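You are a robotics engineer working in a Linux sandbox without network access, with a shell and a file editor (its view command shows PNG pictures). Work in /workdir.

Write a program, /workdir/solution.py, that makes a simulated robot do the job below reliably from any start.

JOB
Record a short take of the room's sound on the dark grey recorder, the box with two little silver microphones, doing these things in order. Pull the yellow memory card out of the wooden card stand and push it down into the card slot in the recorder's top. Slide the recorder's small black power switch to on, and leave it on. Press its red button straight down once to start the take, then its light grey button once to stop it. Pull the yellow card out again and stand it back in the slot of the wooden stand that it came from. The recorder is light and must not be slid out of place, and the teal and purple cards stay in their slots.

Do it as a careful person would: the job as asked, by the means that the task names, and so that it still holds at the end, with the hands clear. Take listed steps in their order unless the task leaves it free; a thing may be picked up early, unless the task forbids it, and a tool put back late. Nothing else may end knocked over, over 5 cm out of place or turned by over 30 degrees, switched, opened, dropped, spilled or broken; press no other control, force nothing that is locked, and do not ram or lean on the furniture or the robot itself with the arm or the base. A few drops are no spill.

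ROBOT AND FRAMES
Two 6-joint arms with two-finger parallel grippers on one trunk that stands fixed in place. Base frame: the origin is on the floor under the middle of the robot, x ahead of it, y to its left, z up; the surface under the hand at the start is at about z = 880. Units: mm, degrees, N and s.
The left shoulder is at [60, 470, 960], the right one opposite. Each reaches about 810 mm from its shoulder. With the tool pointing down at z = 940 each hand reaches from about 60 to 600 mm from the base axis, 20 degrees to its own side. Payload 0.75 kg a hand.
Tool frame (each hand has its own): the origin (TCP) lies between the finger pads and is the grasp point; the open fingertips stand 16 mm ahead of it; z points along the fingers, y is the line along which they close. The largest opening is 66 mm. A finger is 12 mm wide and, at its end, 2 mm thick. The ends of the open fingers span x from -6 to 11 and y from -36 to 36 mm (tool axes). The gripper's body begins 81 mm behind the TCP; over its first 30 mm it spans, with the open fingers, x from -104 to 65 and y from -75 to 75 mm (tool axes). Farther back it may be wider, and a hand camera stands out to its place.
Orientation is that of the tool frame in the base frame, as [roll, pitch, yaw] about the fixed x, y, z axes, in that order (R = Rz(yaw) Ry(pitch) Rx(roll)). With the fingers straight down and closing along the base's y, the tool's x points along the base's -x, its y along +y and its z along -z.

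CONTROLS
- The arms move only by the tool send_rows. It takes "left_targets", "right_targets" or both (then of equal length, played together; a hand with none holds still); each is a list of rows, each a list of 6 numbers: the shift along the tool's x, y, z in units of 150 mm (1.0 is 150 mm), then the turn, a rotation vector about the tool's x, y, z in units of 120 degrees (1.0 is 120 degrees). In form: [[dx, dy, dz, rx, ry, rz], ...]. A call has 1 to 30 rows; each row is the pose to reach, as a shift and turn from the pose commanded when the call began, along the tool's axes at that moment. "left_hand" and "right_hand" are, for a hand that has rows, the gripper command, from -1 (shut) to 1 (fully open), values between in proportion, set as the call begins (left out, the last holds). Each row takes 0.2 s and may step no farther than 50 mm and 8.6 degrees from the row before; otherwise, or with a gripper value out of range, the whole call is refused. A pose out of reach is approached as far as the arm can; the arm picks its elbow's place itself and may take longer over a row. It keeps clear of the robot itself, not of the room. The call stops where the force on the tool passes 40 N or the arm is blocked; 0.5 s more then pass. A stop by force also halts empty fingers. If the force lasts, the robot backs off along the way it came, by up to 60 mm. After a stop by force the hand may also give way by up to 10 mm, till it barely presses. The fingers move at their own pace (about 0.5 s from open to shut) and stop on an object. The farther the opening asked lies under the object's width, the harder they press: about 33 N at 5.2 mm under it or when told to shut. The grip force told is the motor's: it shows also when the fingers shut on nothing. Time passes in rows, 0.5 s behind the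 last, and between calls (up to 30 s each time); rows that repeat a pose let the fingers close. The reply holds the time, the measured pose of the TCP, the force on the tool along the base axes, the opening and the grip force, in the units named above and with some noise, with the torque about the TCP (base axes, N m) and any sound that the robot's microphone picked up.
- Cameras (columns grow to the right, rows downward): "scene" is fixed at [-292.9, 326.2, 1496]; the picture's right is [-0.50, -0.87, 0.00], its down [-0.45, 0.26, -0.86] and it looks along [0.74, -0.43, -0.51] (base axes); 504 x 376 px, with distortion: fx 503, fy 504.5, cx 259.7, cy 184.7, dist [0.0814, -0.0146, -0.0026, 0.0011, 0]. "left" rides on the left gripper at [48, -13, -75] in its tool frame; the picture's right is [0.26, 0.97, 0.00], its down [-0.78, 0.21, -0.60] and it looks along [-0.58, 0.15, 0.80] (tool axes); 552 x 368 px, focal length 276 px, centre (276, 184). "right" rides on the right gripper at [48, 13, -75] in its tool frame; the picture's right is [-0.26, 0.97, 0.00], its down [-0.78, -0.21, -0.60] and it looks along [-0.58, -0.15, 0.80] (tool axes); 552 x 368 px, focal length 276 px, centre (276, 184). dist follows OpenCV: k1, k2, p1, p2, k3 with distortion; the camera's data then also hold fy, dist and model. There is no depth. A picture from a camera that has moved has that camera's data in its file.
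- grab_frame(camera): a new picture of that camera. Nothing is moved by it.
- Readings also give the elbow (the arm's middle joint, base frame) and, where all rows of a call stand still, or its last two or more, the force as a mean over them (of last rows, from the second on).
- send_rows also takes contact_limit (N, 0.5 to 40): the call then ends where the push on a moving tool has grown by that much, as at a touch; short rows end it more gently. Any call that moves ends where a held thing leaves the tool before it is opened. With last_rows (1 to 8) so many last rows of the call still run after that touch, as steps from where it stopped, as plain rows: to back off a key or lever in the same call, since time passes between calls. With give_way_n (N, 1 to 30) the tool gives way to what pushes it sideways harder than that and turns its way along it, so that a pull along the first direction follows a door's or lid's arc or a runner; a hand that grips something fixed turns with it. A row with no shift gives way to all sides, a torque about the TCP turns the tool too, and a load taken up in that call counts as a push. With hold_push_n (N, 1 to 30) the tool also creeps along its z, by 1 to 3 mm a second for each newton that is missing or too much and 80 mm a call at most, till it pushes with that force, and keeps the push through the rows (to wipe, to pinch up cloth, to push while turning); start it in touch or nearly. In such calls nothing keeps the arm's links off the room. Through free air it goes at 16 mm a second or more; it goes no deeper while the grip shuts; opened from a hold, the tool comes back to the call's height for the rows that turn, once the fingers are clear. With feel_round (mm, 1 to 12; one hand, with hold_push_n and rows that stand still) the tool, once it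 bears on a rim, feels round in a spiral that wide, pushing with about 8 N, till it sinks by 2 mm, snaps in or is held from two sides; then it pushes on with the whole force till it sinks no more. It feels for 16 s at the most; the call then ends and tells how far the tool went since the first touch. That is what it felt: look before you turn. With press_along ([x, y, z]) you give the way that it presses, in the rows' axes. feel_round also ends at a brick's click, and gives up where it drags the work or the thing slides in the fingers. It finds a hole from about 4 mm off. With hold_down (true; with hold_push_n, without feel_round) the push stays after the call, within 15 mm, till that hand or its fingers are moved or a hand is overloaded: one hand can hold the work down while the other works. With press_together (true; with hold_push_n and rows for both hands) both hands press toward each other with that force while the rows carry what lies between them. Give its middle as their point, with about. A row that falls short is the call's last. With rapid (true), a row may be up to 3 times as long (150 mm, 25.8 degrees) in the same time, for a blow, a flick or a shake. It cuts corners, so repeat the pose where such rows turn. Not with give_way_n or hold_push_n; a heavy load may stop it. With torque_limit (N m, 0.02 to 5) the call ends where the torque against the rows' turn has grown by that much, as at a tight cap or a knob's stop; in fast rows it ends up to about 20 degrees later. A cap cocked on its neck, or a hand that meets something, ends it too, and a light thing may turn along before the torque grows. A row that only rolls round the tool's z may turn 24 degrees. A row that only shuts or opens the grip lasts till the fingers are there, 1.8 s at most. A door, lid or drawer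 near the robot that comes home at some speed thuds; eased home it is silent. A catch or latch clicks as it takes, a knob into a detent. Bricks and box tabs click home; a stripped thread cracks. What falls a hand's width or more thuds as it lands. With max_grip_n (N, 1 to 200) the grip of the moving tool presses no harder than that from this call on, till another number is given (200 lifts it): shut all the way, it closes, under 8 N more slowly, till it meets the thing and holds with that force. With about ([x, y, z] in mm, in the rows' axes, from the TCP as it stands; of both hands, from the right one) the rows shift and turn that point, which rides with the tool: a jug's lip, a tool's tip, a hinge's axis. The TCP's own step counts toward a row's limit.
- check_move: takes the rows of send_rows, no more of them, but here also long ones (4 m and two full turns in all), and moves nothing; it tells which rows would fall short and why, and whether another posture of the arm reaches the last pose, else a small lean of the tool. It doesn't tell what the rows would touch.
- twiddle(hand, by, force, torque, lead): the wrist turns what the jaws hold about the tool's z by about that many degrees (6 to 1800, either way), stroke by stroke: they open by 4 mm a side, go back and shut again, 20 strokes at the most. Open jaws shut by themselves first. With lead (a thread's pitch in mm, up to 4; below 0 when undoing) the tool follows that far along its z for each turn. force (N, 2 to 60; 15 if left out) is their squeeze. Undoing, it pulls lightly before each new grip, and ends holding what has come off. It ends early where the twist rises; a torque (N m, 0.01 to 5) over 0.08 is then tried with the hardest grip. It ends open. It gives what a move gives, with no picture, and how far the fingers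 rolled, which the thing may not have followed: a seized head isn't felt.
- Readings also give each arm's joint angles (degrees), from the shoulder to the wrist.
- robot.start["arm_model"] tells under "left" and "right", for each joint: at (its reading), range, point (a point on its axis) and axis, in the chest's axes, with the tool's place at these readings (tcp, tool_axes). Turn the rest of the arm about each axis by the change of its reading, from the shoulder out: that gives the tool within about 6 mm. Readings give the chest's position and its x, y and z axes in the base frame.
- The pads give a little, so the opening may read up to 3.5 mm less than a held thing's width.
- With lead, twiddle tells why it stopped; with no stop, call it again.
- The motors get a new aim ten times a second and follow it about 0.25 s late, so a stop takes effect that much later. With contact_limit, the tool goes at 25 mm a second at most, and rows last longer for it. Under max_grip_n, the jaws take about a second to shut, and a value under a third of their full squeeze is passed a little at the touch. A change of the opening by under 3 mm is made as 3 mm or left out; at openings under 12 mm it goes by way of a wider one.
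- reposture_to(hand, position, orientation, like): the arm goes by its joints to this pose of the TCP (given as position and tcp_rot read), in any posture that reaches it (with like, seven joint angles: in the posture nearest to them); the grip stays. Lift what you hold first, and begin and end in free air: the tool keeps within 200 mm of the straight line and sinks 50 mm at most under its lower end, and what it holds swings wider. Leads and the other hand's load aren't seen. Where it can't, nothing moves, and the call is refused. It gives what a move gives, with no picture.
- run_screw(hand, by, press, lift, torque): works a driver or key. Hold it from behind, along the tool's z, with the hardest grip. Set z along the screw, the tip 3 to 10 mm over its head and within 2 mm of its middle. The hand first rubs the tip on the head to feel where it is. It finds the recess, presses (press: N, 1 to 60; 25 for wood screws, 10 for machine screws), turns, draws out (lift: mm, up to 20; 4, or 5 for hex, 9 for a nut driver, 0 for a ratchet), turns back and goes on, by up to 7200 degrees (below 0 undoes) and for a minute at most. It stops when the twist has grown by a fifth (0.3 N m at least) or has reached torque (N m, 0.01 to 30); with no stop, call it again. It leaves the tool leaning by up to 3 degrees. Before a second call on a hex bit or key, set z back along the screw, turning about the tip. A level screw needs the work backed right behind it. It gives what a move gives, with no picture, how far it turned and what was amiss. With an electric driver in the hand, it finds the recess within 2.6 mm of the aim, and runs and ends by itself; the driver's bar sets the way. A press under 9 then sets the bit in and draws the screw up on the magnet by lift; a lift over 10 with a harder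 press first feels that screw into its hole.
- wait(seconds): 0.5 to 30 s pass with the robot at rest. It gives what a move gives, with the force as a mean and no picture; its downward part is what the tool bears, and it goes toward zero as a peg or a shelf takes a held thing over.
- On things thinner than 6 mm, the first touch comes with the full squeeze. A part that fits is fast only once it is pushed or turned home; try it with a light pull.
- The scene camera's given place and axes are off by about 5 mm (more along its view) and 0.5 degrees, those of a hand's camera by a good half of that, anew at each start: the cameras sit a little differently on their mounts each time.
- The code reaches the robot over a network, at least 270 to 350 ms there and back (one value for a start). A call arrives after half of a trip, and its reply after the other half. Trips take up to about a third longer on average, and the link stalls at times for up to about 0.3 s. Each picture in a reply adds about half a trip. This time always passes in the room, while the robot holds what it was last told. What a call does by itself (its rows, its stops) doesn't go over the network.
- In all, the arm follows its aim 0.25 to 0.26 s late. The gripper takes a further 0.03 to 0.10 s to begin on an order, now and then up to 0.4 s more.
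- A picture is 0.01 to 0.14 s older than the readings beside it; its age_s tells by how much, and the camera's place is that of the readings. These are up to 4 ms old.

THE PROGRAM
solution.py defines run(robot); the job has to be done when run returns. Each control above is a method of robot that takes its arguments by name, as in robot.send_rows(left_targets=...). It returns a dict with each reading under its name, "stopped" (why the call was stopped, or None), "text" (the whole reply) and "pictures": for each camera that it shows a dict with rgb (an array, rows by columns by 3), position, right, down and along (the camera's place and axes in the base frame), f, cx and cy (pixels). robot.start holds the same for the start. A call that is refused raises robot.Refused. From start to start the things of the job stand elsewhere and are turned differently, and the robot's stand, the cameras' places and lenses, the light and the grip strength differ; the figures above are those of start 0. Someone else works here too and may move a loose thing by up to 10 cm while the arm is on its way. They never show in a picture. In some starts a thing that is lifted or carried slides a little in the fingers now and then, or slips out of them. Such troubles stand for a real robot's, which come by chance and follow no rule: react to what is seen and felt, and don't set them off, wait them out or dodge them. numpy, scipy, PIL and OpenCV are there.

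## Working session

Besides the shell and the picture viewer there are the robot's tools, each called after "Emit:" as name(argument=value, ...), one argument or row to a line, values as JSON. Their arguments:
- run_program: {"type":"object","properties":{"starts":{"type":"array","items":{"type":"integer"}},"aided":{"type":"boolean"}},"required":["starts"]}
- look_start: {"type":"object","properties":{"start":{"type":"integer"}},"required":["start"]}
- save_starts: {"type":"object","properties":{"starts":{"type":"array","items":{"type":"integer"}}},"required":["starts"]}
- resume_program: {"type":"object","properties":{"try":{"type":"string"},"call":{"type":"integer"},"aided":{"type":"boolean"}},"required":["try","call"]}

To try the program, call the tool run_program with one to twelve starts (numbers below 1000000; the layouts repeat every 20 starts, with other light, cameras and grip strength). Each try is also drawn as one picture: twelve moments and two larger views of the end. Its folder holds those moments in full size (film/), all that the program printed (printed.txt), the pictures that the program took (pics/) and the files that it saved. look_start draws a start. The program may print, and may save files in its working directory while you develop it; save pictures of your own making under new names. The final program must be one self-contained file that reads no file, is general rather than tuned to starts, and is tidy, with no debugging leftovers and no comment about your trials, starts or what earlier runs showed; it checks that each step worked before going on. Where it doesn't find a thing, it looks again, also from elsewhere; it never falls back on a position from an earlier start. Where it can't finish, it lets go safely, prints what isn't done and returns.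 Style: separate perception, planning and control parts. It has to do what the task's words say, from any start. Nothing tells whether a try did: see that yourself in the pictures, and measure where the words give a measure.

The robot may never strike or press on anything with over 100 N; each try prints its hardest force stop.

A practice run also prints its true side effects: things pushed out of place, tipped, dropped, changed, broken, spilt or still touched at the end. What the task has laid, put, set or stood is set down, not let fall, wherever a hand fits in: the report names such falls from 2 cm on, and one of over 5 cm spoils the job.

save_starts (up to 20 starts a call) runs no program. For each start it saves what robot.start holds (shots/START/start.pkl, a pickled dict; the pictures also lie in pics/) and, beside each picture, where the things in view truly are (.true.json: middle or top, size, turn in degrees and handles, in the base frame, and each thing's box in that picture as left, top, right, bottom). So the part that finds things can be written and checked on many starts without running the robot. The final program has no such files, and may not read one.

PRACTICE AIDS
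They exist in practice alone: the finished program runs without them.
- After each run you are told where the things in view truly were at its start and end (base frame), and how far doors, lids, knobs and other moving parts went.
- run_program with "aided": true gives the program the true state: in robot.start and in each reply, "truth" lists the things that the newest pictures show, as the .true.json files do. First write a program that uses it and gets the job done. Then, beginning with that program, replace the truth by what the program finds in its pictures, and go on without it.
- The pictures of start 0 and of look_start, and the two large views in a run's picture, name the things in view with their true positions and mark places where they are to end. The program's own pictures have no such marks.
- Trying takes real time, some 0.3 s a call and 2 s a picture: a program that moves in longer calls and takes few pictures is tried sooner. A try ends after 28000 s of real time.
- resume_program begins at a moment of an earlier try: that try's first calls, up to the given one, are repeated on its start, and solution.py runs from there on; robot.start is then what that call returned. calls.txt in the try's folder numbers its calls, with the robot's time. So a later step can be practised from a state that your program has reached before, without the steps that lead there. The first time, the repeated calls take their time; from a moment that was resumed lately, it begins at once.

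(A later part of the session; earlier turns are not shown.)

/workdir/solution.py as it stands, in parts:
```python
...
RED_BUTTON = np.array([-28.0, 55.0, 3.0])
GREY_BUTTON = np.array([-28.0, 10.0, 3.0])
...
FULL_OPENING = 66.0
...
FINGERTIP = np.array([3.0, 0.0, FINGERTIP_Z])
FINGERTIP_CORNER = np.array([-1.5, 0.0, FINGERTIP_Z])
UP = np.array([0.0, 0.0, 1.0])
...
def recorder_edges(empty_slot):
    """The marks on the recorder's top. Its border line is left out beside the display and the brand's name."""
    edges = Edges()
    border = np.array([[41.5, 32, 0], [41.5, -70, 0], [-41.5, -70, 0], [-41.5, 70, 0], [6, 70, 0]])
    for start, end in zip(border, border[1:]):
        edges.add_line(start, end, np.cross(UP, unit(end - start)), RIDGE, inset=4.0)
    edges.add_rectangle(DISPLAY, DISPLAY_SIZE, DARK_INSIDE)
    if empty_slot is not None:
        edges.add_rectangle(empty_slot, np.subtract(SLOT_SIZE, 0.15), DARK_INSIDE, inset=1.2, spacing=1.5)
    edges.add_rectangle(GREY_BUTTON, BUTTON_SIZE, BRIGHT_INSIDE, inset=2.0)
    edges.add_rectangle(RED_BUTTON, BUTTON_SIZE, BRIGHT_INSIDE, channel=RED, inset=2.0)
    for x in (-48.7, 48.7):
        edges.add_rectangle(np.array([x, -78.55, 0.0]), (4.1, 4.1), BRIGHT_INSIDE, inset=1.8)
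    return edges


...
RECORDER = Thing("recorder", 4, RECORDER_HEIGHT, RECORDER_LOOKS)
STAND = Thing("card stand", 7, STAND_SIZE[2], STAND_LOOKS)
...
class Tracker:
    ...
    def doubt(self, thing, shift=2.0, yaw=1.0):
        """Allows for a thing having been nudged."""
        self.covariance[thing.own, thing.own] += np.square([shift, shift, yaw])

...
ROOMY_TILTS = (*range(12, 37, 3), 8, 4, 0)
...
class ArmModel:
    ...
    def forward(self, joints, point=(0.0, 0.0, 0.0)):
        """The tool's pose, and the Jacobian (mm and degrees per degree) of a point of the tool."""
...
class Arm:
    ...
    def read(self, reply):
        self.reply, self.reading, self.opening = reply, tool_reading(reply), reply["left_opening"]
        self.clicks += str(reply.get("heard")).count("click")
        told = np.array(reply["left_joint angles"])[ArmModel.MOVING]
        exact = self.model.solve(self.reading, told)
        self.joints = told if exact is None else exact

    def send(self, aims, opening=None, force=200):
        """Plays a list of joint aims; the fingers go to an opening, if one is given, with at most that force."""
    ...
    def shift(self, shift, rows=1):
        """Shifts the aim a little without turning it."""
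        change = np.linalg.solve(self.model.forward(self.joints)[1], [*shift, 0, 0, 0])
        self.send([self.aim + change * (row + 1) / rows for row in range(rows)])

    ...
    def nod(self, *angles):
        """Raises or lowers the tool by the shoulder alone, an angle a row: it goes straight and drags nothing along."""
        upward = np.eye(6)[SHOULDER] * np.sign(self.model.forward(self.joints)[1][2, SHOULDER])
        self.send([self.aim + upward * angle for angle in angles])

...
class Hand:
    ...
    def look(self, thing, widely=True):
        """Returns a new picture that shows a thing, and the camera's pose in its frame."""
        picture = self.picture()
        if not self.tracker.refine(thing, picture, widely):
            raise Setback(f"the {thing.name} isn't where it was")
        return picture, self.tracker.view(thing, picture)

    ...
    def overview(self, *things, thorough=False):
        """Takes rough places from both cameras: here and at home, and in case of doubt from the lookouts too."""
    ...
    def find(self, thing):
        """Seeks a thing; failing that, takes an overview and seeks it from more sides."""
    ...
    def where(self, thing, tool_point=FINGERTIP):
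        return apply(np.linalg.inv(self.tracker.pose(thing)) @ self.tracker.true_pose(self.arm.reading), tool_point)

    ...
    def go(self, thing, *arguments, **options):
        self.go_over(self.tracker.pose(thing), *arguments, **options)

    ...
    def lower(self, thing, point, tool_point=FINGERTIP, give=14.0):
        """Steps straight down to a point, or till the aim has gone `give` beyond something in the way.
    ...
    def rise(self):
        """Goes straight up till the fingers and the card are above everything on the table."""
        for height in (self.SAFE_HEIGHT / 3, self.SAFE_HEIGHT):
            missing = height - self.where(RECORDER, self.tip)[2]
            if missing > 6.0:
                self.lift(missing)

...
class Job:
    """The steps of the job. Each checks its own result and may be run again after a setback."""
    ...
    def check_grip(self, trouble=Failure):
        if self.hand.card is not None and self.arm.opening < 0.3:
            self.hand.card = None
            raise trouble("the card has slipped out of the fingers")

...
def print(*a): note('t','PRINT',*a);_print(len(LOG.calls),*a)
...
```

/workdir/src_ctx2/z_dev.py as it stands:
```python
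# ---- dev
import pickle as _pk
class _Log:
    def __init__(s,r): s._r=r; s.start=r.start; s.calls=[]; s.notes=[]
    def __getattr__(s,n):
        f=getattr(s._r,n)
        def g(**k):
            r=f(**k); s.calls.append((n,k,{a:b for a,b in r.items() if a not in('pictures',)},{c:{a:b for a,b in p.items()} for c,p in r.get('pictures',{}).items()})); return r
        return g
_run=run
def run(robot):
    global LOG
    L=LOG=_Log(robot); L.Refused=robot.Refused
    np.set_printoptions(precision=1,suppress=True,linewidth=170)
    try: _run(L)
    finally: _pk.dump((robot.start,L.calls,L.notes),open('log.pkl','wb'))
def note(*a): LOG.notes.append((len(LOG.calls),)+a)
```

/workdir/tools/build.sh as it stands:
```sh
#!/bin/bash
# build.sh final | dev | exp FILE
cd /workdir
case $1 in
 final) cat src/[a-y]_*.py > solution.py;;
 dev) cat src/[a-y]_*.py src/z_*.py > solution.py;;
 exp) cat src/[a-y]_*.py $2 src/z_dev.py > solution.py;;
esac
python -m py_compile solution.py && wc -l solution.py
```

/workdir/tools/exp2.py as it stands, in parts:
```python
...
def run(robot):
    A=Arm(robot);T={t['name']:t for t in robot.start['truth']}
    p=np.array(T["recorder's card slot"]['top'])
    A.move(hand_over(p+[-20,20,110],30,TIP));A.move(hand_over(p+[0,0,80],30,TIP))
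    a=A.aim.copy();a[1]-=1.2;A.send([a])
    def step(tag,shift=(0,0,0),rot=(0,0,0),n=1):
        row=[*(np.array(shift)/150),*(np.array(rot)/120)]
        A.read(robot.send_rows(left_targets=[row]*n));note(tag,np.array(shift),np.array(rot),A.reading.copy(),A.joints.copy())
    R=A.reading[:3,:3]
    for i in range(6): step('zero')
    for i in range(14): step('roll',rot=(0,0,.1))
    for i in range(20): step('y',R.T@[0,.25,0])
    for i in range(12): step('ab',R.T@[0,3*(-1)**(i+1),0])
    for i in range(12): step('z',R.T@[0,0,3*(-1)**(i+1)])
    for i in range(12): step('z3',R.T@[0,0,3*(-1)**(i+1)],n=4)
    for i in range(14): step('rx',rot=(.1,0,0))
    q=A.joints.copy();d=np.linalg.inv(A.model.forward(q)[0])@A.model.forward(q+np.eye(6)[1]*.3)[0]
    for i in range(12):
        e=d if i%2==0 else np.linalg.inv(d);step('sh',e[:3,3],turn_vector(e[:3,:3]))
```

```bash
cd /workdir; cat > tools/exp13.py <<'E'


def run(robot):
    job = Job(robot); hand=job.hand; arm=job.arm
    hand.overview(RECORDER,STAND);hand.find(RECORDER)
    res=collections.defaultdict(list);rng=np.random.default_rng(1)
    def now(): return max(t['now'] for t in arm.reply['truth'] if "recorder's" in t['name'] and 'button' in t['name'])
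    def joints(**k):
        d=np.zeros(6);J=arm.model.forward(arm.joints)[1]
        for n,v in k.items():
            i=int(n[1]);d[i]=v if i==5 else -v*np.sign(J[2,i])
        arm.send([arm.aim+d])
    styles={'s.3':lambda:arm.nod(-.3),'s.7':lambda:arm.nod(-.7),'s1.1':lambda:arm.nod(-1.1),'s1.7':lambda:arm.nod(-1.7),
            't3':lambda:arm.shift(-UP*3),'t7':lambda:arm.shift(-UP*7),'s.7r':lambda:joints(j1=.7,j5=3.),'s.7e':lambda:joints(j1=.5,j2=.5)}
    try:
      for rep in range(10):
        button=(RED_BUTTON,GREY_BUTTON)[rep%2]
        job.tracker.doubt(RECORDER)
        hand.go(RECORDER, [-12, 15, 55], 12.0, tilts=ROOMY_TILTS, opening=FULL_OPENING)
        hand.look(RECORDER)
        hand.go(RECORDER, button + UP * 28, 12.0, FINGERTIP_CORNER, ROOMY_TILTS, opening=0.0)
        for name in list(styles)*3:
            hand.go(RECORDER, button + UP * 7, 12.0, FINGERTIP_CORNER, ROOMY_TILTS, step=6.0)
            hand.lower(RECORDER, button + UP * 1.5, FINGERTIP_CORNER)
            c0=arm.clicks
            for k in range(30):
                if arm.clicks>c0: break
                arm.shift(-UP*(.9 if now()<.4 else .35))
            a=now();c1=arm.clicks
            styles[name]()
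            res[name].append((a,arm.clicks-c1,now(),c1-c0))
            arm.nod(4.0,7.5)
    finally:
      for name in res: print(name,'dips',sorted(r[0] for r in res[name] if r[1]),'from',dict(sorted(collections.Counter(round(min(r[0],1.6),1) for r in res[name]).items())),'end',np.median([r[2] for r in res[name]]),'pre',sum(r[3]>1 for r in res[name]))
E
cat src/[a-y]_*.py tools/exp13.py > solution.py; python -m py_compile solution.py
```

```text
(no output)
```

Emit:
run_program(
  starts=[3002,3004],
  aided=true,
)

```text
start 3002: the program crashed; ended at 2135 s after 1924 calls; force stops 1, the hardest at 48 N; side effects: recorder was pushed out of place; recorder is still touched; recorder rec is still touched; picture: runs/042_start3002/film.png
truly, at the start (base frame, mm): memory card middle [276.0, 45.0, 902.0], turned -90.0 degrees; recorder's card slot top [321.0, 125.0, 906.0], turned -90.0 degrees; recorder power switch middle [262.0, 120.0, 923.0], slid to 0.0 (shut 0.0, open 12.0); recorder's red button middle [268.0, 235.0, 920.0], slid to -0.0 (shut 0.0, open 2.0); recorder's grey button middle [268.0, 190.0, 920.0], slid to -0.0 (shut 0.0, open 2.0); card stand's left slot top [276.0, 45.0, 886.0], turned -90.0 degrees; lid middle [380.0, -744.0, 1058.0], turned -68.0 degrees; guitar lead middle [520.0, -459.0, 1152.0]; phones knob middle [416.0, -596.0, 960.0], turned to 60.0 degrees (shut 0.0, open 270.0); effects send knob middle [390.0, -534.0, 957.0], turned to 135.0 degrees (shut 0.0, open 270.0); effects bass knob middle [421.0, -532.0, 961.0], turned to 135.0 degrees (shut 0.0, open 270.0); mixer power switch middle [456.0, -598.0, 964.0], slid to -0.0 (shut 0.0, open 12.0); phantom power switch middle [454.0, -566.0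, 964.0], slid to -0.0 (shut 0.0, open 12.0); effects treble knob middle [452.0, -531.0, 966.0], turned to 135.0 degrees (shut 0.0, open 270.0); effects pan knob middle [360.0, -535.0, 951.0], turned to 135.0 degrees (shut 0.0, open 270.0); aux send knob middle [389.0, -503.0, 957.0], turned to 135.0 degrees (shut 0.0, open 270.0)
truly, at the end (base frame, mm): memory card middle [279.0, 29.0, 902.0], turned -91.0 degrees; recorder's card slot top [351.0, 80.0, 906.0], turned -91.0 degrees; recorder power switch middle [292.0, 76.0, 923.0], slid to 0.0 (shut 0.0, open 12.0); recorder's red button middle [300.0, 191.0, 920.0], slid to -0.0 (shut 0.0, open 2.0); recorder's grey button middle [299.0, 146.0, 920.0], slid to -0.0 (shut 0.0, open 2.0); card stand's left slot top [279.0, 29.0, 886.0], turned -91.0 degrees; desk recorder middle [351.0, 135.0, 899.0], turned -91.0 degrees; lid middle [380.0, -744.0, 1058.0], turned -68.0 degrees; guitar lead middle [520.0, -459.0, 1152.0]; phones knob middle [416.0, -596.0, 960.0], turned to 60.0 degrees (shut 0.0, open 270.0); effects send knob middle [390.0, -534.0, 957.0], turned to 135.0 degrees (shut 0.0, open 270.0); effects bass knob middle [421.0, -532.0, 961.0], turned to 135.0 degrees (shut 0.0, open 270.0); mixer power switch middle [456.0, -598.0, 964.0], slid to -0.0 (shut 0.0, open 12.0); phantom power switch middle [454.0, -566.0, 964.0], slid to -0.0 (shut 0.0, open 12.0); effects treble knob middle [452.0, -531.0, 966.0], turned to 135.0 degrees (shut 0.0, open 270.0); effects pan knob middle [360.0, -535.0, 951.0], turned to 135.0 degrees (shut 0.0, open 270.0)
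truly, parts that move: recorder power switch slides from 0 (shut) to 12 (open) mm: 0 at the start, 0 to 0 on the way, 0 at the end; recorder's red button slides from 0 (shut) to 2 (open) mm: -0 at the start, -0 to 2 on the way, -0 at the end; recorder's grey button slides from 0 (shut) to 2 (open) mm: -0 at the start, -0 to 2 on the way, -0 at the end; phones knob turns from 0 (shut) to 270 (open) degrees: 60 at the start, 60 to 60 on the way, 60 at the end; effects send knob turns from 0 (shut) to 270 (open) degrees: 135 at the start, 135 to 135 on the way, 135 at the end; effects bass knob turns from 0 (shut) to 270 (open) degrees: 135 at the start, 135 to 135 on the way, 135 at the end; mixer power switch slides from 0 (shut) to 12 (open) mm: -0 at the start, -0 to -0 on the way, -0 at the end; phantom power switch slides from 0 (shut) to 12 (open) mm: -0 at the start, -0 to -0 on the way, -0 at the end
s.3 dips [] from {1.2: 6, 1.3: 4, 1.4: 2, 1.5: 1, 1.6: 2} end 2.0 pre 0
s.7 dips [1.3] from {1.3: 5, 1.4: 4, 1.5: 1, 1.6: 5} end 2.0 pre 0
s1.1 dips [1.0] from {1.0: 1, 1.2: 4, 1.3: 4, 1.4: 4, 1.5: 1, 1.6: 1} end 2.0 pre 0
s1.7 dips [] from {1.2: 4, 1.3: 4, 1.4: 2, 1.5: 2, 1.6: 3} end 2.0 pre 0
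t3 dips [1.2, 1.3] from {1.2: 5, 1.3: 6, 1.4: 2, 1.5: 1, 1.6: 1} end 2.0 pre 0
t7 dips [0.9, 1.3, 1.4] from {0.9: 1, 1.3: 7, 1.4: 4, 1.6: 3} end 2.0 pre 1
s.7r dips [1.4] from {1.2: 2, 1.3: 4, 1.4: 3, 1.5: 3, 1.6: 3} end 2.0 pre 0
s.7e dips [] from {1.2: 1, 1.3: 5, 1.4: 4, 1.5: 1, 1.6: 3} end 2.0 pre 0
Traceback (most recent call last):
  File "solution.py", line 1270, in run
    styles[name]()
    ~~~~~~~~~~~~^^
  File "solution.py", line 1254, in <lambda>
    't3':lambda:arm.shift(-UP*3),'t7':lambda:arm.shift(-UP*7),'s.7r':lambda:joints(j1=.7,j5=3.),'s.7e':lambda:joints(j1=.5,j2=.5)}
                                                                                                              ~~~~~~^^^^^^^^^^^^^
  File "solution.py", line 1252, in joints
    arm.send([arm.aim+d])
    ~~~~~~~~^^^^^^^^^^^^^
  File "solution.py", line 783, in send
    raise (Setback if self.stops < self.MOST_STOPS else Failure)(f"the arm was {self.reply['stopped']}")
<run_path>.Setback: the arm was stopped in row 1 (left hand): the force on the tool passed its limit at 48 N (the readings are from after the stop); the commanded pose is now the measured one

start 3004: the program ran to its end; ended at 4092 s after 3449 calls; force stops 0; side effects: recorder was pushed out of place; picture: runs/042_start3004/film.png
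truly, at the start (base frame, mm): memory card middle [476.0, 45.0, 902.0], turned -90.0 degrees; recorder's card slot top [521.0, 125.0, 906.0], turned -90.0 degrees; recorder power switch middle [462.0, 120.0, 923.0], slid to 0.0 (shut 0.0, open 12.0); recorder's red button middle [468.0, 235.0, 920.0], slid to -0.0 (shut 0.0, open 2.0); recorder's grey button middle [468.0, 190.0, 920.0], slid to -0.0 (shut 0.0, open 2.0); card stand's left slot top [476.0, 45.0, 886.0], turned -90.0 degrees; effects channel fader middle [367.0, -539.0, 939.0], slid to -0.0 (shut 0.0, open 56.0); aux channel fader middle [365.0, -508.0, 939.0], slid to -0.0 (shut 0.0, open 56.0); main fader middle [369.0, -600.0, 939.0], slid to -0.0 (shut 0.0, open 56.0); computer channel fader middle [364.0, -477.0, 939.0], slid to -0.0 (shut 0.0, open 56.0); desk recorder middle [520.0, 180.0, 899.0], turned -90.0 degrees; keys channel fader middle [363.0, -446.0, 939.0], slid to -0.0 (shut 0.0, open 56.0); guitar channel fader middle [361.0, -415.0, 939.0], slid to -0.0 (shut 0.0, open 56.0); effects pan knob middle [460.0, -535.0, 951.0], turned to 135.0 degrees (shut 0.0, open 270.0); aux pan knob middle [458.0, -504.0, 951.0], turned to 135.0 degrees (shut 0.0, open 270.0); computer pan knob middle [457.0, -473.0, 951.0], turned to 135.0 degrees (shut 0.0, open 270.0)
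truly, at the end (base frame, mm): memory card middle [479.0, 34.0, 902.0], turned -92.0 degrees; recorder's card slot top [566.0, 83.0, 906.0], turned -92.0 degrees; recorder power switch middle [507.0, 80.0, 923.0], slid to 0.0 (shut 0.0, open 12.0); recorder's red button middle [517.0, 195.0, 920.0], slid to -0.0 (shut 0.0, open 2.0); recorder's grey button middle [515.0, 150.0, 920.0], slid to -0.0 (shut 0.0, open 2.0); card stand's left slot top [480.0, 34.0, 886.0], turned -92.0 degrees; desk recorder middle [567.0, 138.0, 899.0], turned -92.0 degrees; memory card middle [478.0, -11.0, 902.0], turned -92.0 degrees; card stand middle [478.0, -11.0, 889.0], turned -92.0 degrees; memory card middle [476.0, -57.0, 902.0], turned -93.0 degrees; effects channel fader middle [367.0, -539.0, 939.0], slid to -0.0 (shut 0.0, open 56.0); aux channel fader middle [365.0, -508.0, 939.0], slid to -0.0 (shut 0.0, open 56.0); main fader middle [369.0, -600.0, 939.0], slid to -0.0 (shut 0.0, open 56.0); computer channel fader middle [364.0, -477.0, 939.0], slid to -0.0 (shut 0.0, open 56.0); keys channel fader middle [363.0, -446.0, 939.0], slid to -0.0 (shut 0.0, open 56.0); guitar channel fader middle [361.0, -415.0, 939.0], slid to -0.0 (shut 0.0, open 56.0)
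truly, parts that move: recorder power switch slides from 0 (shut) to 12 (open) mm: 0 at the start, 0 to 0 on the way, 0 at the end; recorder's red button slides from 0 (shut) to 2 (open) mm: -0 at the start, -0 to 2 on the way, -0 at the end; recorder's grey button slides from 0 (shut) to 2 (open) mm: -0 at the start, -0 to 2 on the way, -0 at the end; effects channel fader slides from 0 (shut) to 56 (open) mm: -0 at the start, -0 to -0 on the way, -0 at the end; aux channel fader slides from 0 (shut) to 56 (open) mm: -0 at the start, -0 to -0 on the way, -0 at the end; main fader slides from 0 (shut) to 56 (open) mm: -0 at the start, -0 to -0 on the way, -0 at the end; computer channel fader slides from 0 (shut) to 56 (open) mm: -0 at the start, -0 to -0 on the way, -0 at the end; keys channel fader slides from 0 (shut) to 56 (open) mm: -0 at the start, -0 to -0 on the way, -0 at the end
s.3 dips [1.2, 1.3, 1.4] from {1.2: 6, 1.3: 10, 1.4: 10, 1.5: 3, 1.6: 1} end 2.0 pre 0
s.7 dips [1.0, 1.4] from {1.0: 1, 1.2: 9, 1.3: 10, 1.4: 6, 1.5: 2, 1.6: 2} end 2.0 pre 0
s1.1 dips [] from {1.2: 4, 1.3: 6, 1.4: 10, 1.5: 7, 1.6: 3} end 2.0 pre 0
s1.7 dips [1.3] from {1.2: 4, 1.3: 13, 1.4: 4, 1.5: 4, 1.6: 5} end 2.0 pre 0
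t3 dips [1.2, 1.3, 1.3] from {1.2: 4, 1.3: 10, 1.4: 9, 1.5: 4, 1.6: 3} end 2.0 pre 0
t7 dips [1.0, 1.2, 1.3, 1.3, 1.3] from {1.0: 1, 1.2: 2, 1.3: 12, 1.4: 4, 1.5: 3, 1.6: 8} end 2.0 pre 0
s.7r dips [1.3] from {1.2: 4, 1.3: 11, 1.4: 5, 1.5: 4, 1.6: 6} end 2.0 pre 0
s.7e dips [] from {1.2: 3, 1.3: 9, 1.4: 13, 1.5: 2, 1.6: 3} end 2.0 pre 0
```

```bash
cd /workdir; cat > tools/exp14.py <<'E'


def run(robot):
    job = Job(robot); hand=job.hand; arm=job.arm
    hand.overview(RECORDER,STAND);hand.find(RECORDER)
    res=collections.defaultdict(list);rng=np.random.default_rng(1)
    def rec(): return np.array([t for t in arm.reply['truth'] if 'red button' in t['name']][0]['centre'][:2])
    def W(): arm.nod(-.3,-.9,-1.9)
    def X():
        J=arm.model.forward(arm.joints,FINGERTIP)[1];d=np.zeros(6);d[1]=-np.sign(J[2,1])
        w=np.array([J[2,3],J[2,4]]);d[3:5]=-.5*w/np.linalg.norm(w)
        arm.send([arm.aim+d*a for a in (.28,.84,1.8)])
    styles={'W':(ROOMY_TILTS,W),'X':(ROOMY_TILTS,X),'Z':((26,23,20,16,12),W)}
    try:
      for rep in range(16):
        button=(RED_BUTTON,GREY_BUTTON)[rep%2]
        for name in 'WXZ':
          try:
            tilts,f=styles[name]
            job.tracker.doubt(RECORDER)
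            hand.go(RECORDER, [-12, 15, 55], 12.0, tilts=ROOMY_TILTS, opening=FULL_OPENING)
            hand.look(RECORDER)
            hand.go(RECORDER, button + UP * 28, 12.0, FINGERTIP_CORNER, tilts, opening=0.0)
            for k in range(8):
                h=3+rng.uniform(-.5,.5)
                hand.go(RECORDER, button + UP * (h+6), 12.0, FINGERTIP_CORNER, tilts, step=6.0)
                hand.lower(RECORDER, button + UP * h, FINGERTIP_CORNER)
                c0=arm.clicks;r0=rec()
                f()
                c1=arm.clicks;w=hand.where(RECORDER,FINGERTIP_CORNER)-button
                arm.nod(4.0,7.5)
                res[name].append((c1-c0,arm.clicks-c1,rec()-r0,w))
          except Failure as e:
            print(name,str(e)[:60]);arm.stops=0;hand.rise();hand.find(RECORDER)
    finally:
      for name in res: print(name,dict(collections.Counter('%d%d'%r[:2] for r in res[name])),np.mean([r[2] for r in res[name]],0).round(2).tolist(),np.mean([r[3] for r in res[name]],0).round(1).tolist())
E
cat src/[a-y]_*.py tools/exp14.py > solution.py; python -m py_compile solution.py
```

```text
(no output)
```

Emit:
run_program(
  starts=[3002,3014,3004,2014,3019,3015],
  aided=true,
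)

```text
start 3002: the program ran to its end; ended at 4797 s after 4092 calls; force stops 0; side effects: none; picture: runs/043_start3002/film.png
truly, at the start (base frame, mm): memory card middle [276.0, 45.0, 902.0], turned -90.0 degrees; recorder's card slot top [321.0, 125.0, 906.0], turned -90.0 degrees; recorder power switch middle [262.0, 120.0, 923.0], slid to 0.0 (shut 0.0, open 12.0); recorder's red button middle [268.0, 235.0, 920.0], slid to -0.0 (shut 0.0, open 2.0); recorder's grey button middle [268.0, 190.0, 920.0], slid to -0.0 (shut 0.0, open 2.0); card stand's left slot top [276.0, 45.0, 886.0], turned -90.0 degrees; lid middle [380.0, -744.0, 1058.0], turned -68.0 degrees; guitar lead middle [520.0, -459.0, 1152.0]; phones knob middle [416.0, -596.0, 960.0], turned to 60.0 degrees (shut 0.0, open 270.0); effects send knob middle [390.0, -534.0, 957.0], turned to 135.0 degrees (shut 0.0, open 270.0); effects bass knob middle [421.0, -532.0, 961.0], turned to 135.0 degrees (shut 0.0, open 270.0); mixer power switch middle [456.0, -598.0, 964.0], slid to -0.0 (shut 0.0, open 12.0); phantom power switch middle [454.0, -566.0, 964.0], slid to -0.0 (shut 0.0, open 12.0); effects treble knob middle [452.0, -531.0, 966.0], turned to 135.0 degrees (shut 0.0, open 270.0); effects pan knob middle [360.0, -535.0, 951.0], turned to 135.0 degrees (shut 0.0, open 270.0); aux send knob middle [389.0, -503.0, 957.0], turned to 135.0 degrees (shut 0.0, open 270.0)
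truly, at the end (base frame, mm): memory card middle [276.0, 45.0, 902.0], turned -90.0 degrees; recorder's card slot top [326.0, 126.0, 906.0], turned -92.0 degrees; recorder power switch middle [267.0, 122.0, 923.0], slid to 0.1 (shut 0.0, open 12.0); recorder's red button middle [276.0, 237.0, 920.0], slid to -0.0 (shut 0.0, open 2.0); recorder's grey button middle [275.0, 192.0, 920.0], slid to -0.0 (shut 0.0, open 2.0); card stand's left slot top [276.0, 45.0, 886.0], turned -90.0 degrees; desk recorder middle [327.0, 181.0, 899.0], turned -92.0 degrees; lid middle [380.0, -744.0, 1058.0], turned -68.0 degrees; guitar lead middle [520.0, -459.0, 1152.0]; phones knob middle [416.0, -596.0, 960.0], turned to 60.0 degrees (shut 0.0, open 270.0); effects send knob middle [390.0, -534.0, 957.0], turned to 135.0 degrees (shut 0.0, open 270.0); effects bass knob middle [421.0, -532.0, 961.0], turned to 135.0 degrees (shut 0.0, open 270.0); card stand middle [276.0, 0.0, 889.0], turned -90.0 degrees; mixer power switch middle [456.0, -598.0, 964.0], slid to -0.0 (shut 0.0, open 12.0); phantom power switch middle [454.0, -566.0, 964.0], slid to -0.0 (shut 0.0, open 12.0); effects treble knob middle [452.0, -531.0, 966.0], turned to 135.0 degrees (shut 0.0, open 270.0)
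truly, parts that move: recorder power switch slides from 0 (shut) to 12 (open) mm: 0 at the start, 0 to 0.1 on the way, 0.1 at the end; recorder's red button slides from 0 (shut) to 2 (open) mm: -0 at the start, -0 to 2 on the way, -0 at the end; recorder's grey button slides from 0 (shut) to 2 (open) mm: -0 at the start, -0 to 2 on the way, -0 at the end; phones knob turns from 0 (shut) to 270 (open) degrees: 60 at the start, 60 to 60 on the way, 60 at the end; effects send knob turns from 0 (shut) to 270 (open) degrees: 135 at the start, 135 to 135 on the way, 135 at the end; effects bass knob turns from 0 (shut) to 270 (open) degrees: 135 at the start, 135 to 135 on the way, 135 at the end; mixer power switch slides from 0 (shut) to 12 (open) mm: -0 at the start, -0 to -0 on the way, -0 at the end; phantom power switch slides from 0 (shut) to 12 (open) mm: -0 at the start, -0 to -0 on the way, -0 at the end
W {'10': 123, '20': 5} [0.05, -0.04] [-0.0, 0.0, -2.1]
X {'10': 97, '20': 31} [-0.09, 0.14] [-0.5, 0.7, -2.0]
Z {'10': 120, '20': 8} [0.11, -0.09] [0.1, 0.4, -3.2]

start 3014: the program ran to its end; ended at 5018 s after 4047 calls; force stops 0; side effects: recorder was pushed out of place; picture: runs/043_start3014/film.png
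truly, at the start (base frame, mm): memory card middle [370.0, 159.0, 902.0], turned -90.0 degrees; recorder's card slot top [415.0, 239.0, 906.0], turned -90.0 degrees; recorder power switch middle [356.0, 234.0, 923.0], slid to 0.0 (shut 0.0, open 12.0); recorder's red button middle [362.0, 349.0, 920.0], slid to -0.0 (shut 0.0, open 2.0); recorder's grey button middle [362.0, 304.0, 920.0], slid to -0.0 (shut 0.0, open 2.0); card stand's left slot top [370.0, 159.0, 886.0], turned -90.0 degrees; aux channel fader middle [315.0, -458.0, 939.0], slid to -0.0 (shut 0.0, open 56.0); effects channel fader middle [317.0, -489.0, 939.0], slid to -0.0 (shut 0.0, open 56.0); computer channel fader middle [314.0, -427.0, 939.0], slid to -0.0 (shut 0.0, open 56.0); keys channel fader middle [313.0, -396.0, 939.0], slid to -0.0 (shut 0.0, open 56.0); main fader middle [319.0, -550.0, 939.0], slid to -0.0 (shut 0.0, open 56.0); aux pan knob middle [408.0, -454.0, 951.0], turned to 135.0 degrees (shut 0.0, open 270.0); guitar channel fader middle [311.0, -365.0, 939.0], slid to -0.0 (shut 0.0, open 56.0); effects pan knob middle [410.0, -485.0, 951.0], turned to 135.0 degrees (shut 0.0, open 270.0); computer pan knob middle [407.0, -423.0, 951.0], turned to 135.0 degrees (shut 0.0, open 270.0); keys pan knob middle [406.0, -392.0, 951.0], turned to 135.0 degrees (shut 0.0, open 270.0)
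truly, at the end (base frame, mm): memory card middle [370.0, 159.0, 902.0], turned -90.0 degrees; recorder's card slot top [463.0, 207.0, 906.0], turned -96.0 degrees; recorder power switch middle [404.0, 208.0, 923.0], slid to 0.1 (shut 0.0, open 12.0); recorder's red button middle [421.0, 322.0, 920.0], slid to -0.0 (shut 0.0, open 2.0); recorder's grey button middle [417.0, 277.0, 920.0], slid to -0.0 (shut 0.0, open 2.0); card stand's left slot top [370.0, 159.0, 886.0], turned -90.0 degrees; desk recorder middle [468.0, 262.0, 899.0], turned -96.0 degrees; aux channel fader middle [315.0, -458.0, 939.0], slid to -0.0 (shut 0.0, open 56.0); effects channel fader middle [317.0, -489.0, 939.0], slid to -0.0 (shut 0.0, open 56.0); computer channel fader middle [314.0, -427.0, 939.0], slid to -0.0 (shut 0.0, open 56.0); keys channel fader middle [313.0, -396.0, 939.0], slid to -0.0 (shut 0.0, open 56.0); main fader middle [319.0, -550.0, 939.0], slid to -0.0 (shut 0.0, open 56.0); aux pan knob middle [408.0, -454.0, 951.0], turned to 135.0 degrees (shut 0.0, open 270.0); guitar channel fader middle [311.0, -365.0, 939.0], slid to -0.0 (shut 0.0, open 56.0); effects pan knob middle [410.0, -485.0, 951.0], turned to 135.0 degrees (shut 0.0, open 270.0); computer pan knob middle [407.0, -423.0, 951.0], turned to 135.0 degrees (shut 0.0, open 270.0)
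truly, parts that move: recorder power switch slides from 0 (shut) to 12 (open) mm: 0 at the start, 0 to 0.1 on the way, 0.1 at the end; recorder's red button slides from 0 (shut) to 2 (open) mm: -0 at the start, -0 to 2 on the way, -0 at the end; recorder's grey button slides from 0 (shut) to 2 (open) mm: -0 at the start, -0 to 2 on the way, -0 at the end; aux channel fader slides from 0 (shut) to 56 (open) mm: -0 at the start, -0 to -0 on the way, -0 at the end; effects channel fader slides from 0 (shut) to 56 (open) mm: -0 at the start, -0 to -0 on the way, -0 at the end; computer channel fader slides from 0 (shut) to 56 (open) mm: -0 at the start, -0 to -0 on the way, -0 at the end; keys channel fader slides from 0 (shut) to 56 (open) mm: -0 at the start, -0 to -0 on the way, -0 at the end; main fader slides from 0 (shut) to 56 (open) mm: -0 at the start, -0 to -0 on the way, -0 at the end
W {'20': 5, '10': 123} [0.1, -0.06] [0.0, -0.1, -1.6]
X {'10': 116, '20': 12} [-0.07, 0.05] [-0.3, 0.2, -1.4]
Z {'10': 128} [0.43, -0.2] [0.6, -0.1, -0.2]

start 3004: the program ran to its end; ended at 4825 s after 3886 calls; force stops 0; side effects: none; picture: runs/043_start3004/film.png
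truly, at the start (base frame, mm): memory card middle [476.0, 45.0, 902.0], turned -90.0 degrees; recorder's card slot top [521.0, 125.0, 906.0], turned -90.0 degrees; recorder power switch middle [462.0, 120.0, 923.0], slid to 0.0 (shut 0.0, open 12.0); recorder's red button middle [468.0, 235.0, 920.0], slid to -0.0 (shut 0.0, open 2.0); recorder's grey button middle [468.0, 190.0, 920.0], slid to -0.0 (shut 0.0, open 2.0); card stand's left slot top [476.0, 45.0, 886.0], turned -90.0 degrees; effects channel fader middle [367.0, -539.0, 939.0], slid to -0.0 (shut 0.0, open 56.0); aux channel fader middle [365.0, -508.0, 939.0], slid to -0.0 (shut 0.0, open 56.0); main fader middle [369.0, -600.0, 939.0], slid to -0.0 (shut 0.0, open 56.0); computer channel fader middle [364.0, -477.0, 939.0], slid to -0.0 (shut 0.0, open 56.0); desk recorder middle [520.0, 180.0, 899.0], turned -90.0 degrees; keys channel fader middle [363.0, -446.0, 939.0], slid to -0.0 (shut 0.0, open 56.0); guitar channel fader middle [361.0, -415.0, 939.0], slid to -0.0 (shut 0.0, open 56.0); effects pan knob middle [460.0, -535.0, 951.0], turned to 135.0 degrees (shut 0.0, open 270.0); aux pan knob middle [458.0, -504.0, 951.0], turned to 135.0 degrees (shut 0.0, open 270.0); computer pan knob middle [457.0, -473.0, 951.0], turned to 135.0 degrees (shut 0.0, open 270.0)
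truly, at the end (base frame, mm): memory card middle [476.0, 45.0, 902.0], turned -90.0 degrees; recorder's card slot top [537.0, 116.0, 906.0], turned -91.0 degrees; recorder power switch middle [478.0, 112.0, 923.0], slid to 0.1 (shut 0.0, open 12.0); recorder's red button middle [487.0, 227.0, 920.0], slid to -0.0 (shut 0.0, open 2.0); recorder's grey button middle [486.0, 182.0, 920.0], slid to -0.0 (shut 0.0, open 2.0); card stand's left slot top [476.0, 45.0, 886.0], turned -90.0 degrees; desk recorder middle [538.0, 171.0, 899.0], turned -91.0 degrees; memory card middle [476.0, 0.0, 902.0], turned -90.0 degrees; card stand middle [476.0, 0.0, 889.0], turned -90.0 degrees; effects channel fader middle [367.0, -539.0, 939.0], slid to -0.0 (shut 0.0, open 56.0); aux channel fader middle [365.0, -508.0, 939.0], slid to -0.0 (shut 0.0, open 56.0); memory card middle [476.0, -45.0, 902.0], turned -90.0 degrees; main fader middle [369.0, -600.0, 939.0], slid to -0.0 (shut 0.0, open 56.0); computer channel fader middle [364.0, -477.0, 939.0], slid to -0.0 (shut 0.0, open 56.0); keys channel fader middle [363.0, -446.0, 939.0], slid to -0.0 (shut 0.0, open 56.0); guitar channel fader middle [361.0, -415.0, 939.0], slid to -0.0 (shut 0.0, open 56.0)
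truly, parts that move: recorder power switch slides from 0 (shut) to 12 (open) mm: 0 at the start, 0 to 0.1 on the way, 0.1 at the end; recorder's red button slides from 0 (shut) to 2 (open) mm: -0 at the start, -0 to 2 on the way, -0 at the end; recorder's grey button slides from 0 (shut) to 2 (open) mm: -0 at the start, -0 to 2 on the way, -0 at the end; effects channel fader slides from 0 (shut) to 56 (open) mm: -0 at the start, -0 to -0 on the way, -0 at the end; aux channel fader slides from 0 (shut) to 56 (open) mm: -0 at the start, -0 to -0 on the way, -0 at the end; main fader slides from 0 (shut) to 56 (open) mm: -0 at the start, -0 to -0 on the way, -0 at the end; computer channel fader slides from 0 (shut) to 56 (open) mm: -0 at the start, -0 to -0 on the way, -0 at the end; keys channel fader slides from 0 (shut) to 56 (open) mm: -0 at the start, -0 to -0 on the way, -0 at the end
W {'10': 127, '20': 1} [0.09, -0.06] [0.3, -0.1, -1.9]
X {'20': 26, '10': 102} [-0.13, 0.13] [-0.5, 0.4, -1.8]
Z {'10': 127, '20': 1} [0.2, -0.13] [0.1, -0.1, -3.7]

start 2014: the program ran to its end; ended at 4853 s after 4052 calls; force stops 0; side effects: recorder was pushed out of place; picture: runs/043_start2014/film.png
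truly, at the start (base frame, mm): memory card middle [370.0, 159.0, 902.0], turned -90.0 degrees; recorder's card slot top [415.0, 239.0, 906.0], turned -90.0 degrees; recorder power switch middle [356.0, 234.0, 923.0], slid to 0.0 (shut 0.0, open 12.0); recorder's red button middle [362.0, 349.0, 920.0], slid to -0.0 (shut 0.0, open 2.0); recorder's grey button middle [362.0, 304.0, 920.0], slid to -0.0 (shut 0.0, open 2.0); card stand's left slot top [370.0, 159.0, 886.0], turned -90.0 degrees; aux channel fader middle [315.0, -458.0, 939.0], slid to -0.0 (shut 0.0, open 56.0); effects channel fader middle [317.0, -489.0, 939.0], slid to -0.0 (shut 0.0, open 56.0); computer channel fader middle [314.0, -427.0, 939.0], slid to -0.0 (shut 0.0, open 56.0); keys channel fader middle [313.0, -396.0, 939.0], slid to -0.0 (shut 0.0, open 56.0); main fader middle [319.0, -550.0, 939.0], slid to -0.0 (shut 0.0, open 56.0); aux pan knob middle [408.0, -454.0, 951.0], turned to 135.0 degrees (shut 0.0, open 270.0); guitar channel fader middle [311.0, -365.0, 939.0], slid to -0.0 (shut 0.0, open 56.0); effects pan knob middle [410.0, -485.0, 951.0], turned to 135.0 degrees (shut 0.0, open 270.0); computer pan knob middle [407.0, -423.0, 951.0], turned to 135.0 degrees (shut 0.0, open 270.0); keys pan knob middle [406.0, -392.0, 951.0], turned to 135.0 degrees (shut 0.0, open 270.0)
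truly, at the end (base frame, mm): memory card middle [370.0, 159.0, 902.0], turned -90.0 degrees; recorder power switch middle [410.0, 208.0, 923.0], slid to 0.1 (shut 0.0, open 12.0); recorder's red button middle [424.0, 322.0, 920.0], slid to -0.0 (shut 0.0, open 2.0); recorder's grey button middle [421.0, 277.0, 920.0], slid to -0.0 (shut 0.0, open 2.0); card stand's left slot top [370.0, 159.0, 886.0], turned -90.0 degrees; desk recorder middle [472.0, 263.0, 899.0], turned -94.0 degrees; aux channel fader middle [315.0, -458.0, 939.0], slid to -0.0 (shut 0.0, open 56.0); effects channel fader middle [317.0, -489.0, 939.0], slid to -0.0 (shut 0.0, open 56.0); computer channel fader middle [314.0, -427.0, 939.0], slid to -0.0 (shut 0.0, open 56.0); keys channel fader middle [313.0, -396.0, 939.0], slid to -0.0 (shut 0.0, open 56.0); main fader middle [319.0, -550.0, 939.0], slid to -0.0 (shut 0.0, open 56.0); aux pan knob middle [408.0, -454.0, 951.0], turned to 135.0 degrees (shut 0.0, open 270.0); guitar channel fader middle [311.0, -365.0, 939.0], slid to -0.0 (shut 0.0, open 56.0); effects pan knob middle [410.0, -485.0, 951.0], turned to 135.0 degrees (shut 0.0, open 270.0); computer pan knob middle [407.0, -423.0, 951.0], turned to 135.0 degrees (shut 0.0, open 270.0); keys pan knob middle [406.0, -392.0, 951.0], turned to 135.0 degrees (shut 0.0, open 270.0)
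truly, parts that move: recorder power switch slides from 0 (shut) to 12 (open) mm: 0 at the start, 0 to 0.1 on the way, 0.1 at the end; recorder's red button slides from 0 (shut) to 2 (open) mm: -0 at the start, -0 to 2 on the way, -0 at the end; recorder's grey button slides from 0 (shut) to 2 (open) mm: -0 at the start, -0 to 2 on the way, -0 at the end; aux channel fader slides from 0 (shut) to 56 (open) mm: -0 at the start, -0 to -0 on the way, -0 at the end; effects channel fader slides from 0 (shut) to 56 (open) mm: -0 at the start, -0 to -0 on the way, -0 at the end; computer channel fader slides from 0 (shut) to 56 (open) mm: -0 at the start, -0 to -0 on the way, -0 at the end; keys channel fader slides from 0 (shut) to 56 (open) mm: -0 at the start, -0 to -0 on the way, -0 at the end; main fader slides from 0 (shut) to 56 (open) mm: -0 at the start, -0 to -0 on the way, -0 at the end
W {'10': 124, '20': 4} [0.12, -0.06] [0.1, 0.0, -1.7]
X {'10': 118, '20': 10} [-0.12, 0.04] [-0.4, 0.2, -1.4]
Z {'10': 126, '20': 2} [0.48, -0.19] [0.6, -0.2, -0.3]

start 3019: the program ran to its end; ended at 4792 s after 4096 calls; force stops 0; side effects: none; picture: runs/043_start3019/film.png
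truly, at the start (base frame, mm): memory card middle [281.0, 45.0, 902.0], turned -90.0 degrees; recorder's card slot top [326.0, 125.0, 906.0], turned -90.0 degrees; recorder power switch middle [267.0, 120.0, 923.0], slid to 0.0 (shut 0.0, open 12.0); recorder's red button middle [273.0, 235.0, 920.0], slid to -0.0 (shut 0.0, open 2.0); recorder's grey button middle [273.0, 190.0, 920.0], slid to -0.0 (shut 0.0, open 2.0); card stand's left slot top [281.0, 45.0, 886.0], turned -90.0 degrees; lid middle [380.0, -744.0, 1058.0], turned -68.0 degrees; guitar lead middle [520.0, -459.0, 1152.0]; phones knob middle [416.0, -596.0, 960.0], turned to 60.0 degrees (shut 0.0, open 270.0); effects send knob middle [390.0, -534.0, 957.0], turned to 135.0 degrees (shut 0.0, open 270.0); effects bass knob middle [421.0, -532.0, 961.0], turned to 135.0 degrees (shut 0.0, open 270.0); phantom power switch middle [454.0, -566.0, 964.0], slid to -0.0 (shut 0.0, open 12.0); mixer power switch middle [456.0, -598.0, 964.0], slid to -0.0 (shut 0.0, open 12.0); effects treble knob middle [452.0, -531.0, 966.0], turned to 135.0 degrees (shut 0.0, open 270.0); effects pan knob middle [360.0, -535.0, 951.0], turned to 135.0 degrees (shut 0.0, open 270.0); aux send knob middle [389.0, -503.0, 957.0], turned to 135.0 degrees (shut 0.0, open 270.0)
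truly, at the end (base frame, mm): memory card middle [281.0, 45.0, 902.0], turned -90.0 degrees; recorder's card slot top [336.0, 116.0, 906.0], turned -91.0 degrees; recorder power switch middle [278.0, 112.0, 923.0], slid to 0.1 (shut 0.0, open 12.0); recorder's red button middle [285.0, 227.0, 920.0], slid to -0.0 (shut 0.0, open 2.0); recorder's grey button middle [285.0, 182.0, 920.0], slid to -0.0 (shut 0.0, open 2.0); card stand's left slot top [281.0, 45.0, 886.0], turned -90.0 degrees; desk recorder middle [337.0, 171.0, 899.0], turned -91.0 degrees; lid middle [380.0, -744.0, 1058.0], turned -68.0 degrees; guitar lead middle [520.0, -459.0, 1152.0]; memory card middle [281.0, 0.0, 902.0], turned -90.0 degrees; card stand middle [281.0, 0.0, 889.0], turned -90.0 degrees; phones knob middle [416.0, -596.0, 960.0], turned to 60.0 degrees (shut 0.0, open 270.0); effects send knob middle [390.0, -534.0, 957.0], turned to 135.0 degrees (shut 0.0, open 270.0); effects bass knob middle [421.0, -532.0, 961.0], turned to 135.0 degrees (shut 0.0, open 270.0); phantom power switch middle [454.0, -566.0, 964.0], slid to -0.0 (shut 0.0, open 12.0); mixer power switch middle [456.0, -598.0, 964.0], slid to -0.0 (shut 0.0, open 12.0)
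truly, parts that move: recorder power switch slides from 0 (shut) to 12 (open) mm: 0 at the start, 0 to 0.1 on the way, 0.1 at the end; recorder's red button slides from 0 (shut) to 2 (open) mm: -0 at the start, -0 to 2 on the way, -0 at the end; recorder's grey button slides from 0 (shut) to 2 (open) mm: -0 at the start, -0 to 2 on the way, -0 at the end; phones knob turns from 0 (shut) to 270 (open) degrees: 60 at the start, 60 to 60 on the way, 60 at the end; effects send knob turns from 0 (shut) to 270 (open) degrees: 135 at the start, 135 to 135 on the way, 135 at the end; effects bass knob turns from 0 (shut) to 270 (open) degrees: 135 at the start, 135 to 135 on the way, 135 at the end; phantom power switch slides from 0 (shut) to 12 (open) mm: -0 at the start, -0 to -0 on the way, -0 at the end; mixer power switch slides from 0 (shut) to 12 (open) mm: -0 at the start, -0 to -0 on the way, -0 at the end
W {'10': 126, '20': 2} [0.04, -0.05] [0.2, -0.1, -1.9]
X {'10': 106, '20': 22} [-0.04, 0.11] [-0.1, 0.3, -1.7]
Z {'10': 121, '20': 7} [0.09, -0.12] [0.3, -0.0, -2.6]

start 3015: the program ran to its end; ended at 4709 s after 3960 calls; force stops 0; side effects: none; picture: runs/043_start3015/film.png
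truly, at the start (base frame, mm): memory card middle [487.0, 95.0, 902.0], turned -90.0 degrees; recorder's card slot top [532.0, 175.0, 906.0], turned -90.0 degrees; recorder power switch middle [473.0, 170.0, 923.0], slid to 0.0 (shut 0.0, open 12.0); recorder's red button middle [479.0, 285.0, 920.0], slid to -0.0 (shut 0.0, open 2.0); recorder's grey button middle [479.0, 240.0, 920.0], slid to -0.0 (shut 0.0, open 2.0); card stand's left slot top [487.0, 95.0, 886.0], turned -90.0 degrees; aux channel fader middle [265.0, -458.0, 939.0], slid to -0.0 (shut 0.0, open 56.0); effects channel fader middle [267.0, -489.0, 939.0], slid to -0.0 (shut 0.0, open 56.0); aux pan knob middle [358.0, -454.0, 951.0], turned to 135.0 degrees (shut 0.0, open 270.0); effects pan knob middle [360.0, -485.0, 951.0], turned to 135.0 degrees (shut 0.0, open 270.0); computer channel fader middle [264.0, -427.0, 939.0], slid to -0.0 (shut 0.0, open 56.0); computer pan knob middle [357.0, -423.0, 951.0], turned to 135.0 degrees (shut 0.0, open 270.0); aux send knob middle [389.0, -453.0, 957.0], turned to 135.0 degrees (shut 0.0, open 270.0); effects send knob middle [390.0, -484.0, 957.0], turned to 135.0 degrees (shut 0.0, open 270.0); computer send knob middle [387.0, -422.0, 957.0], turned to 135.0 degrees (shut 0.0, open 270.0); main fader middle [269.0, -550.0, 939.0], slid to -0.0 (shut 0.0, open 56.0)
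truly, at the end (base frame, mm): memory card middle [487.0, 95.0, 902.0], turned -90.0 degrees; recorder's card slot top [555.0, 159.0, 906.0], turned -92.0 degrees; recorder power switch middle [496.0, 156.0, 923.0], slid to 0.1 (shut 0.0, open 12.0); recorder's red button middle [505.0, 271.0, 920.0], slid to -0.0 (shut 0.0, open 2.0); recorder's grey button middle [504.0, 226.0, 920.0], slid to -0.0 (shut 0.0, open 2.0); card stand's left slot top [487.0, 95.0, 886.0], turned -90.0 degrees; desk recorder middle [556.0, 214.0, 899.0], turned -92.0 degrees; aux channel fader middle [265.0, -458.0, 939.0], slid to -0.0 (shut 0.0, open 56.0); effects channel fader middle [267.0, -489.0, 939.0], slid to -0.0 (shut 0.0, open 56.0); aux pan knob middle [358.0, -454.0, 951.0], turned to 135.0 degrees (shut 0.0, open 270.0); effects pan knob middle [360.0, -485.0, 951.0], turned to 135.0 degrees (shut 0.0, open 270.0); computer channel fader middle [264.0, -427.0, 939.0], slid to -0.0 (shut 0.0, open 56.0); computer pan knob middle [357.0, -423.0, 951.0], turned to 135.0 degrees (shut 0.0, open 270.0); aux send knob middle [389.0, -453.0, 957.0], turned to 135.0 degrees (shut 0.0, open 270.0); effects send knob middle [390.0, -484.0, 957.0], turned to 135.0 degrees (shut 0.0, open 270.0); computer send knob middle [387.0, -422.0, 957.0], turned to 135.0 degrees (shut 0.0, open 270.0)
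truly, parts that move: recorder power switch slides from 0 (shut) to 12 (open) mm: 0 at the start, 0 to 0.1 on the way, 0.1 at the end; recorder's red button slides from 0 (shut) to 2 (open) mm: -0 at the start, -0 to 2 on the way, -0 at the end; recorder's grey button slides from 0 (shut) to 2 (open) mm: -0 at the start, -0 to 2 on the way, -0 at the end; aux channel fader slides from 0 (shut) to 56 (open) mm: -0 at the start, -0 to -0 on the way, -0 at the end; effects channel fader slides from 0 (shut) to 56 (open) mm: -0 at the start, -0 to -0 on the way, -0 at the end; aux pan knob turns from 0 (shut) to 270 (open) degrees: 135 at the start, 135 to 135 on the way, 135 at the end; effects pan knob turns from 0 (shut) to 270 (open) degrees: 135 at the start, 135 to 135 on the way, 135 at the end; computer channel fader slides from 0 (shut) to 56 (open) mm: -0 at the start, -0 to -0 on the way, -0 at the end
W {'10': 127, '20': 1} [0.05, -0.05] [0.3, -0.1, -2.1]
X {'10': 116, '20': 12} [-0.22, 0.09] [-0.6, 0.3, -1.9]
Z {'10': 127, '20': 1} [0.37, -0.14] [0.6, -0.2, -1.3]
```

```bash
cd /workdir
python - <<'E'
s=open('tools/exp14.py').read()
a=s.index('    def W()');b=s.index('    try:\n      for rep')
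s=s[:a]+'''    def S(wr,el):
        J=arm.model.forward(arm.joints,FINGERTIP)[1];d=np.zeros(6);d[1]=-np.sign(J[2,1])
        w=np.array([J[2,3],J[2,4]]);d[3:5]=wr*w/np.linalg.norm(w)
        e=np.zeros(6);e[2]=el*np.sign(J[2,2])
        arm.send([arm.aim+d*a+e for a in np.array([.3,.9,1.9])*(1+.15*wr)])
    styles={n:(ROOMY_TILTS,lambda v=v:S(*v)) for n,v in dict(A=(.25,0),B=(.6,0),C=(0,.35),D=(.25,.35)).items()}
'''+s[b:].replace("'WXZ'","'ABCD'").replace('range(16)','range(12)')
open('tools/exp15.py','w').write(s)
E
cat src/[a-y]_*.py tools/exp15.py > solution.py; python -m py_compile solution.py
```

```text
(no output)
```

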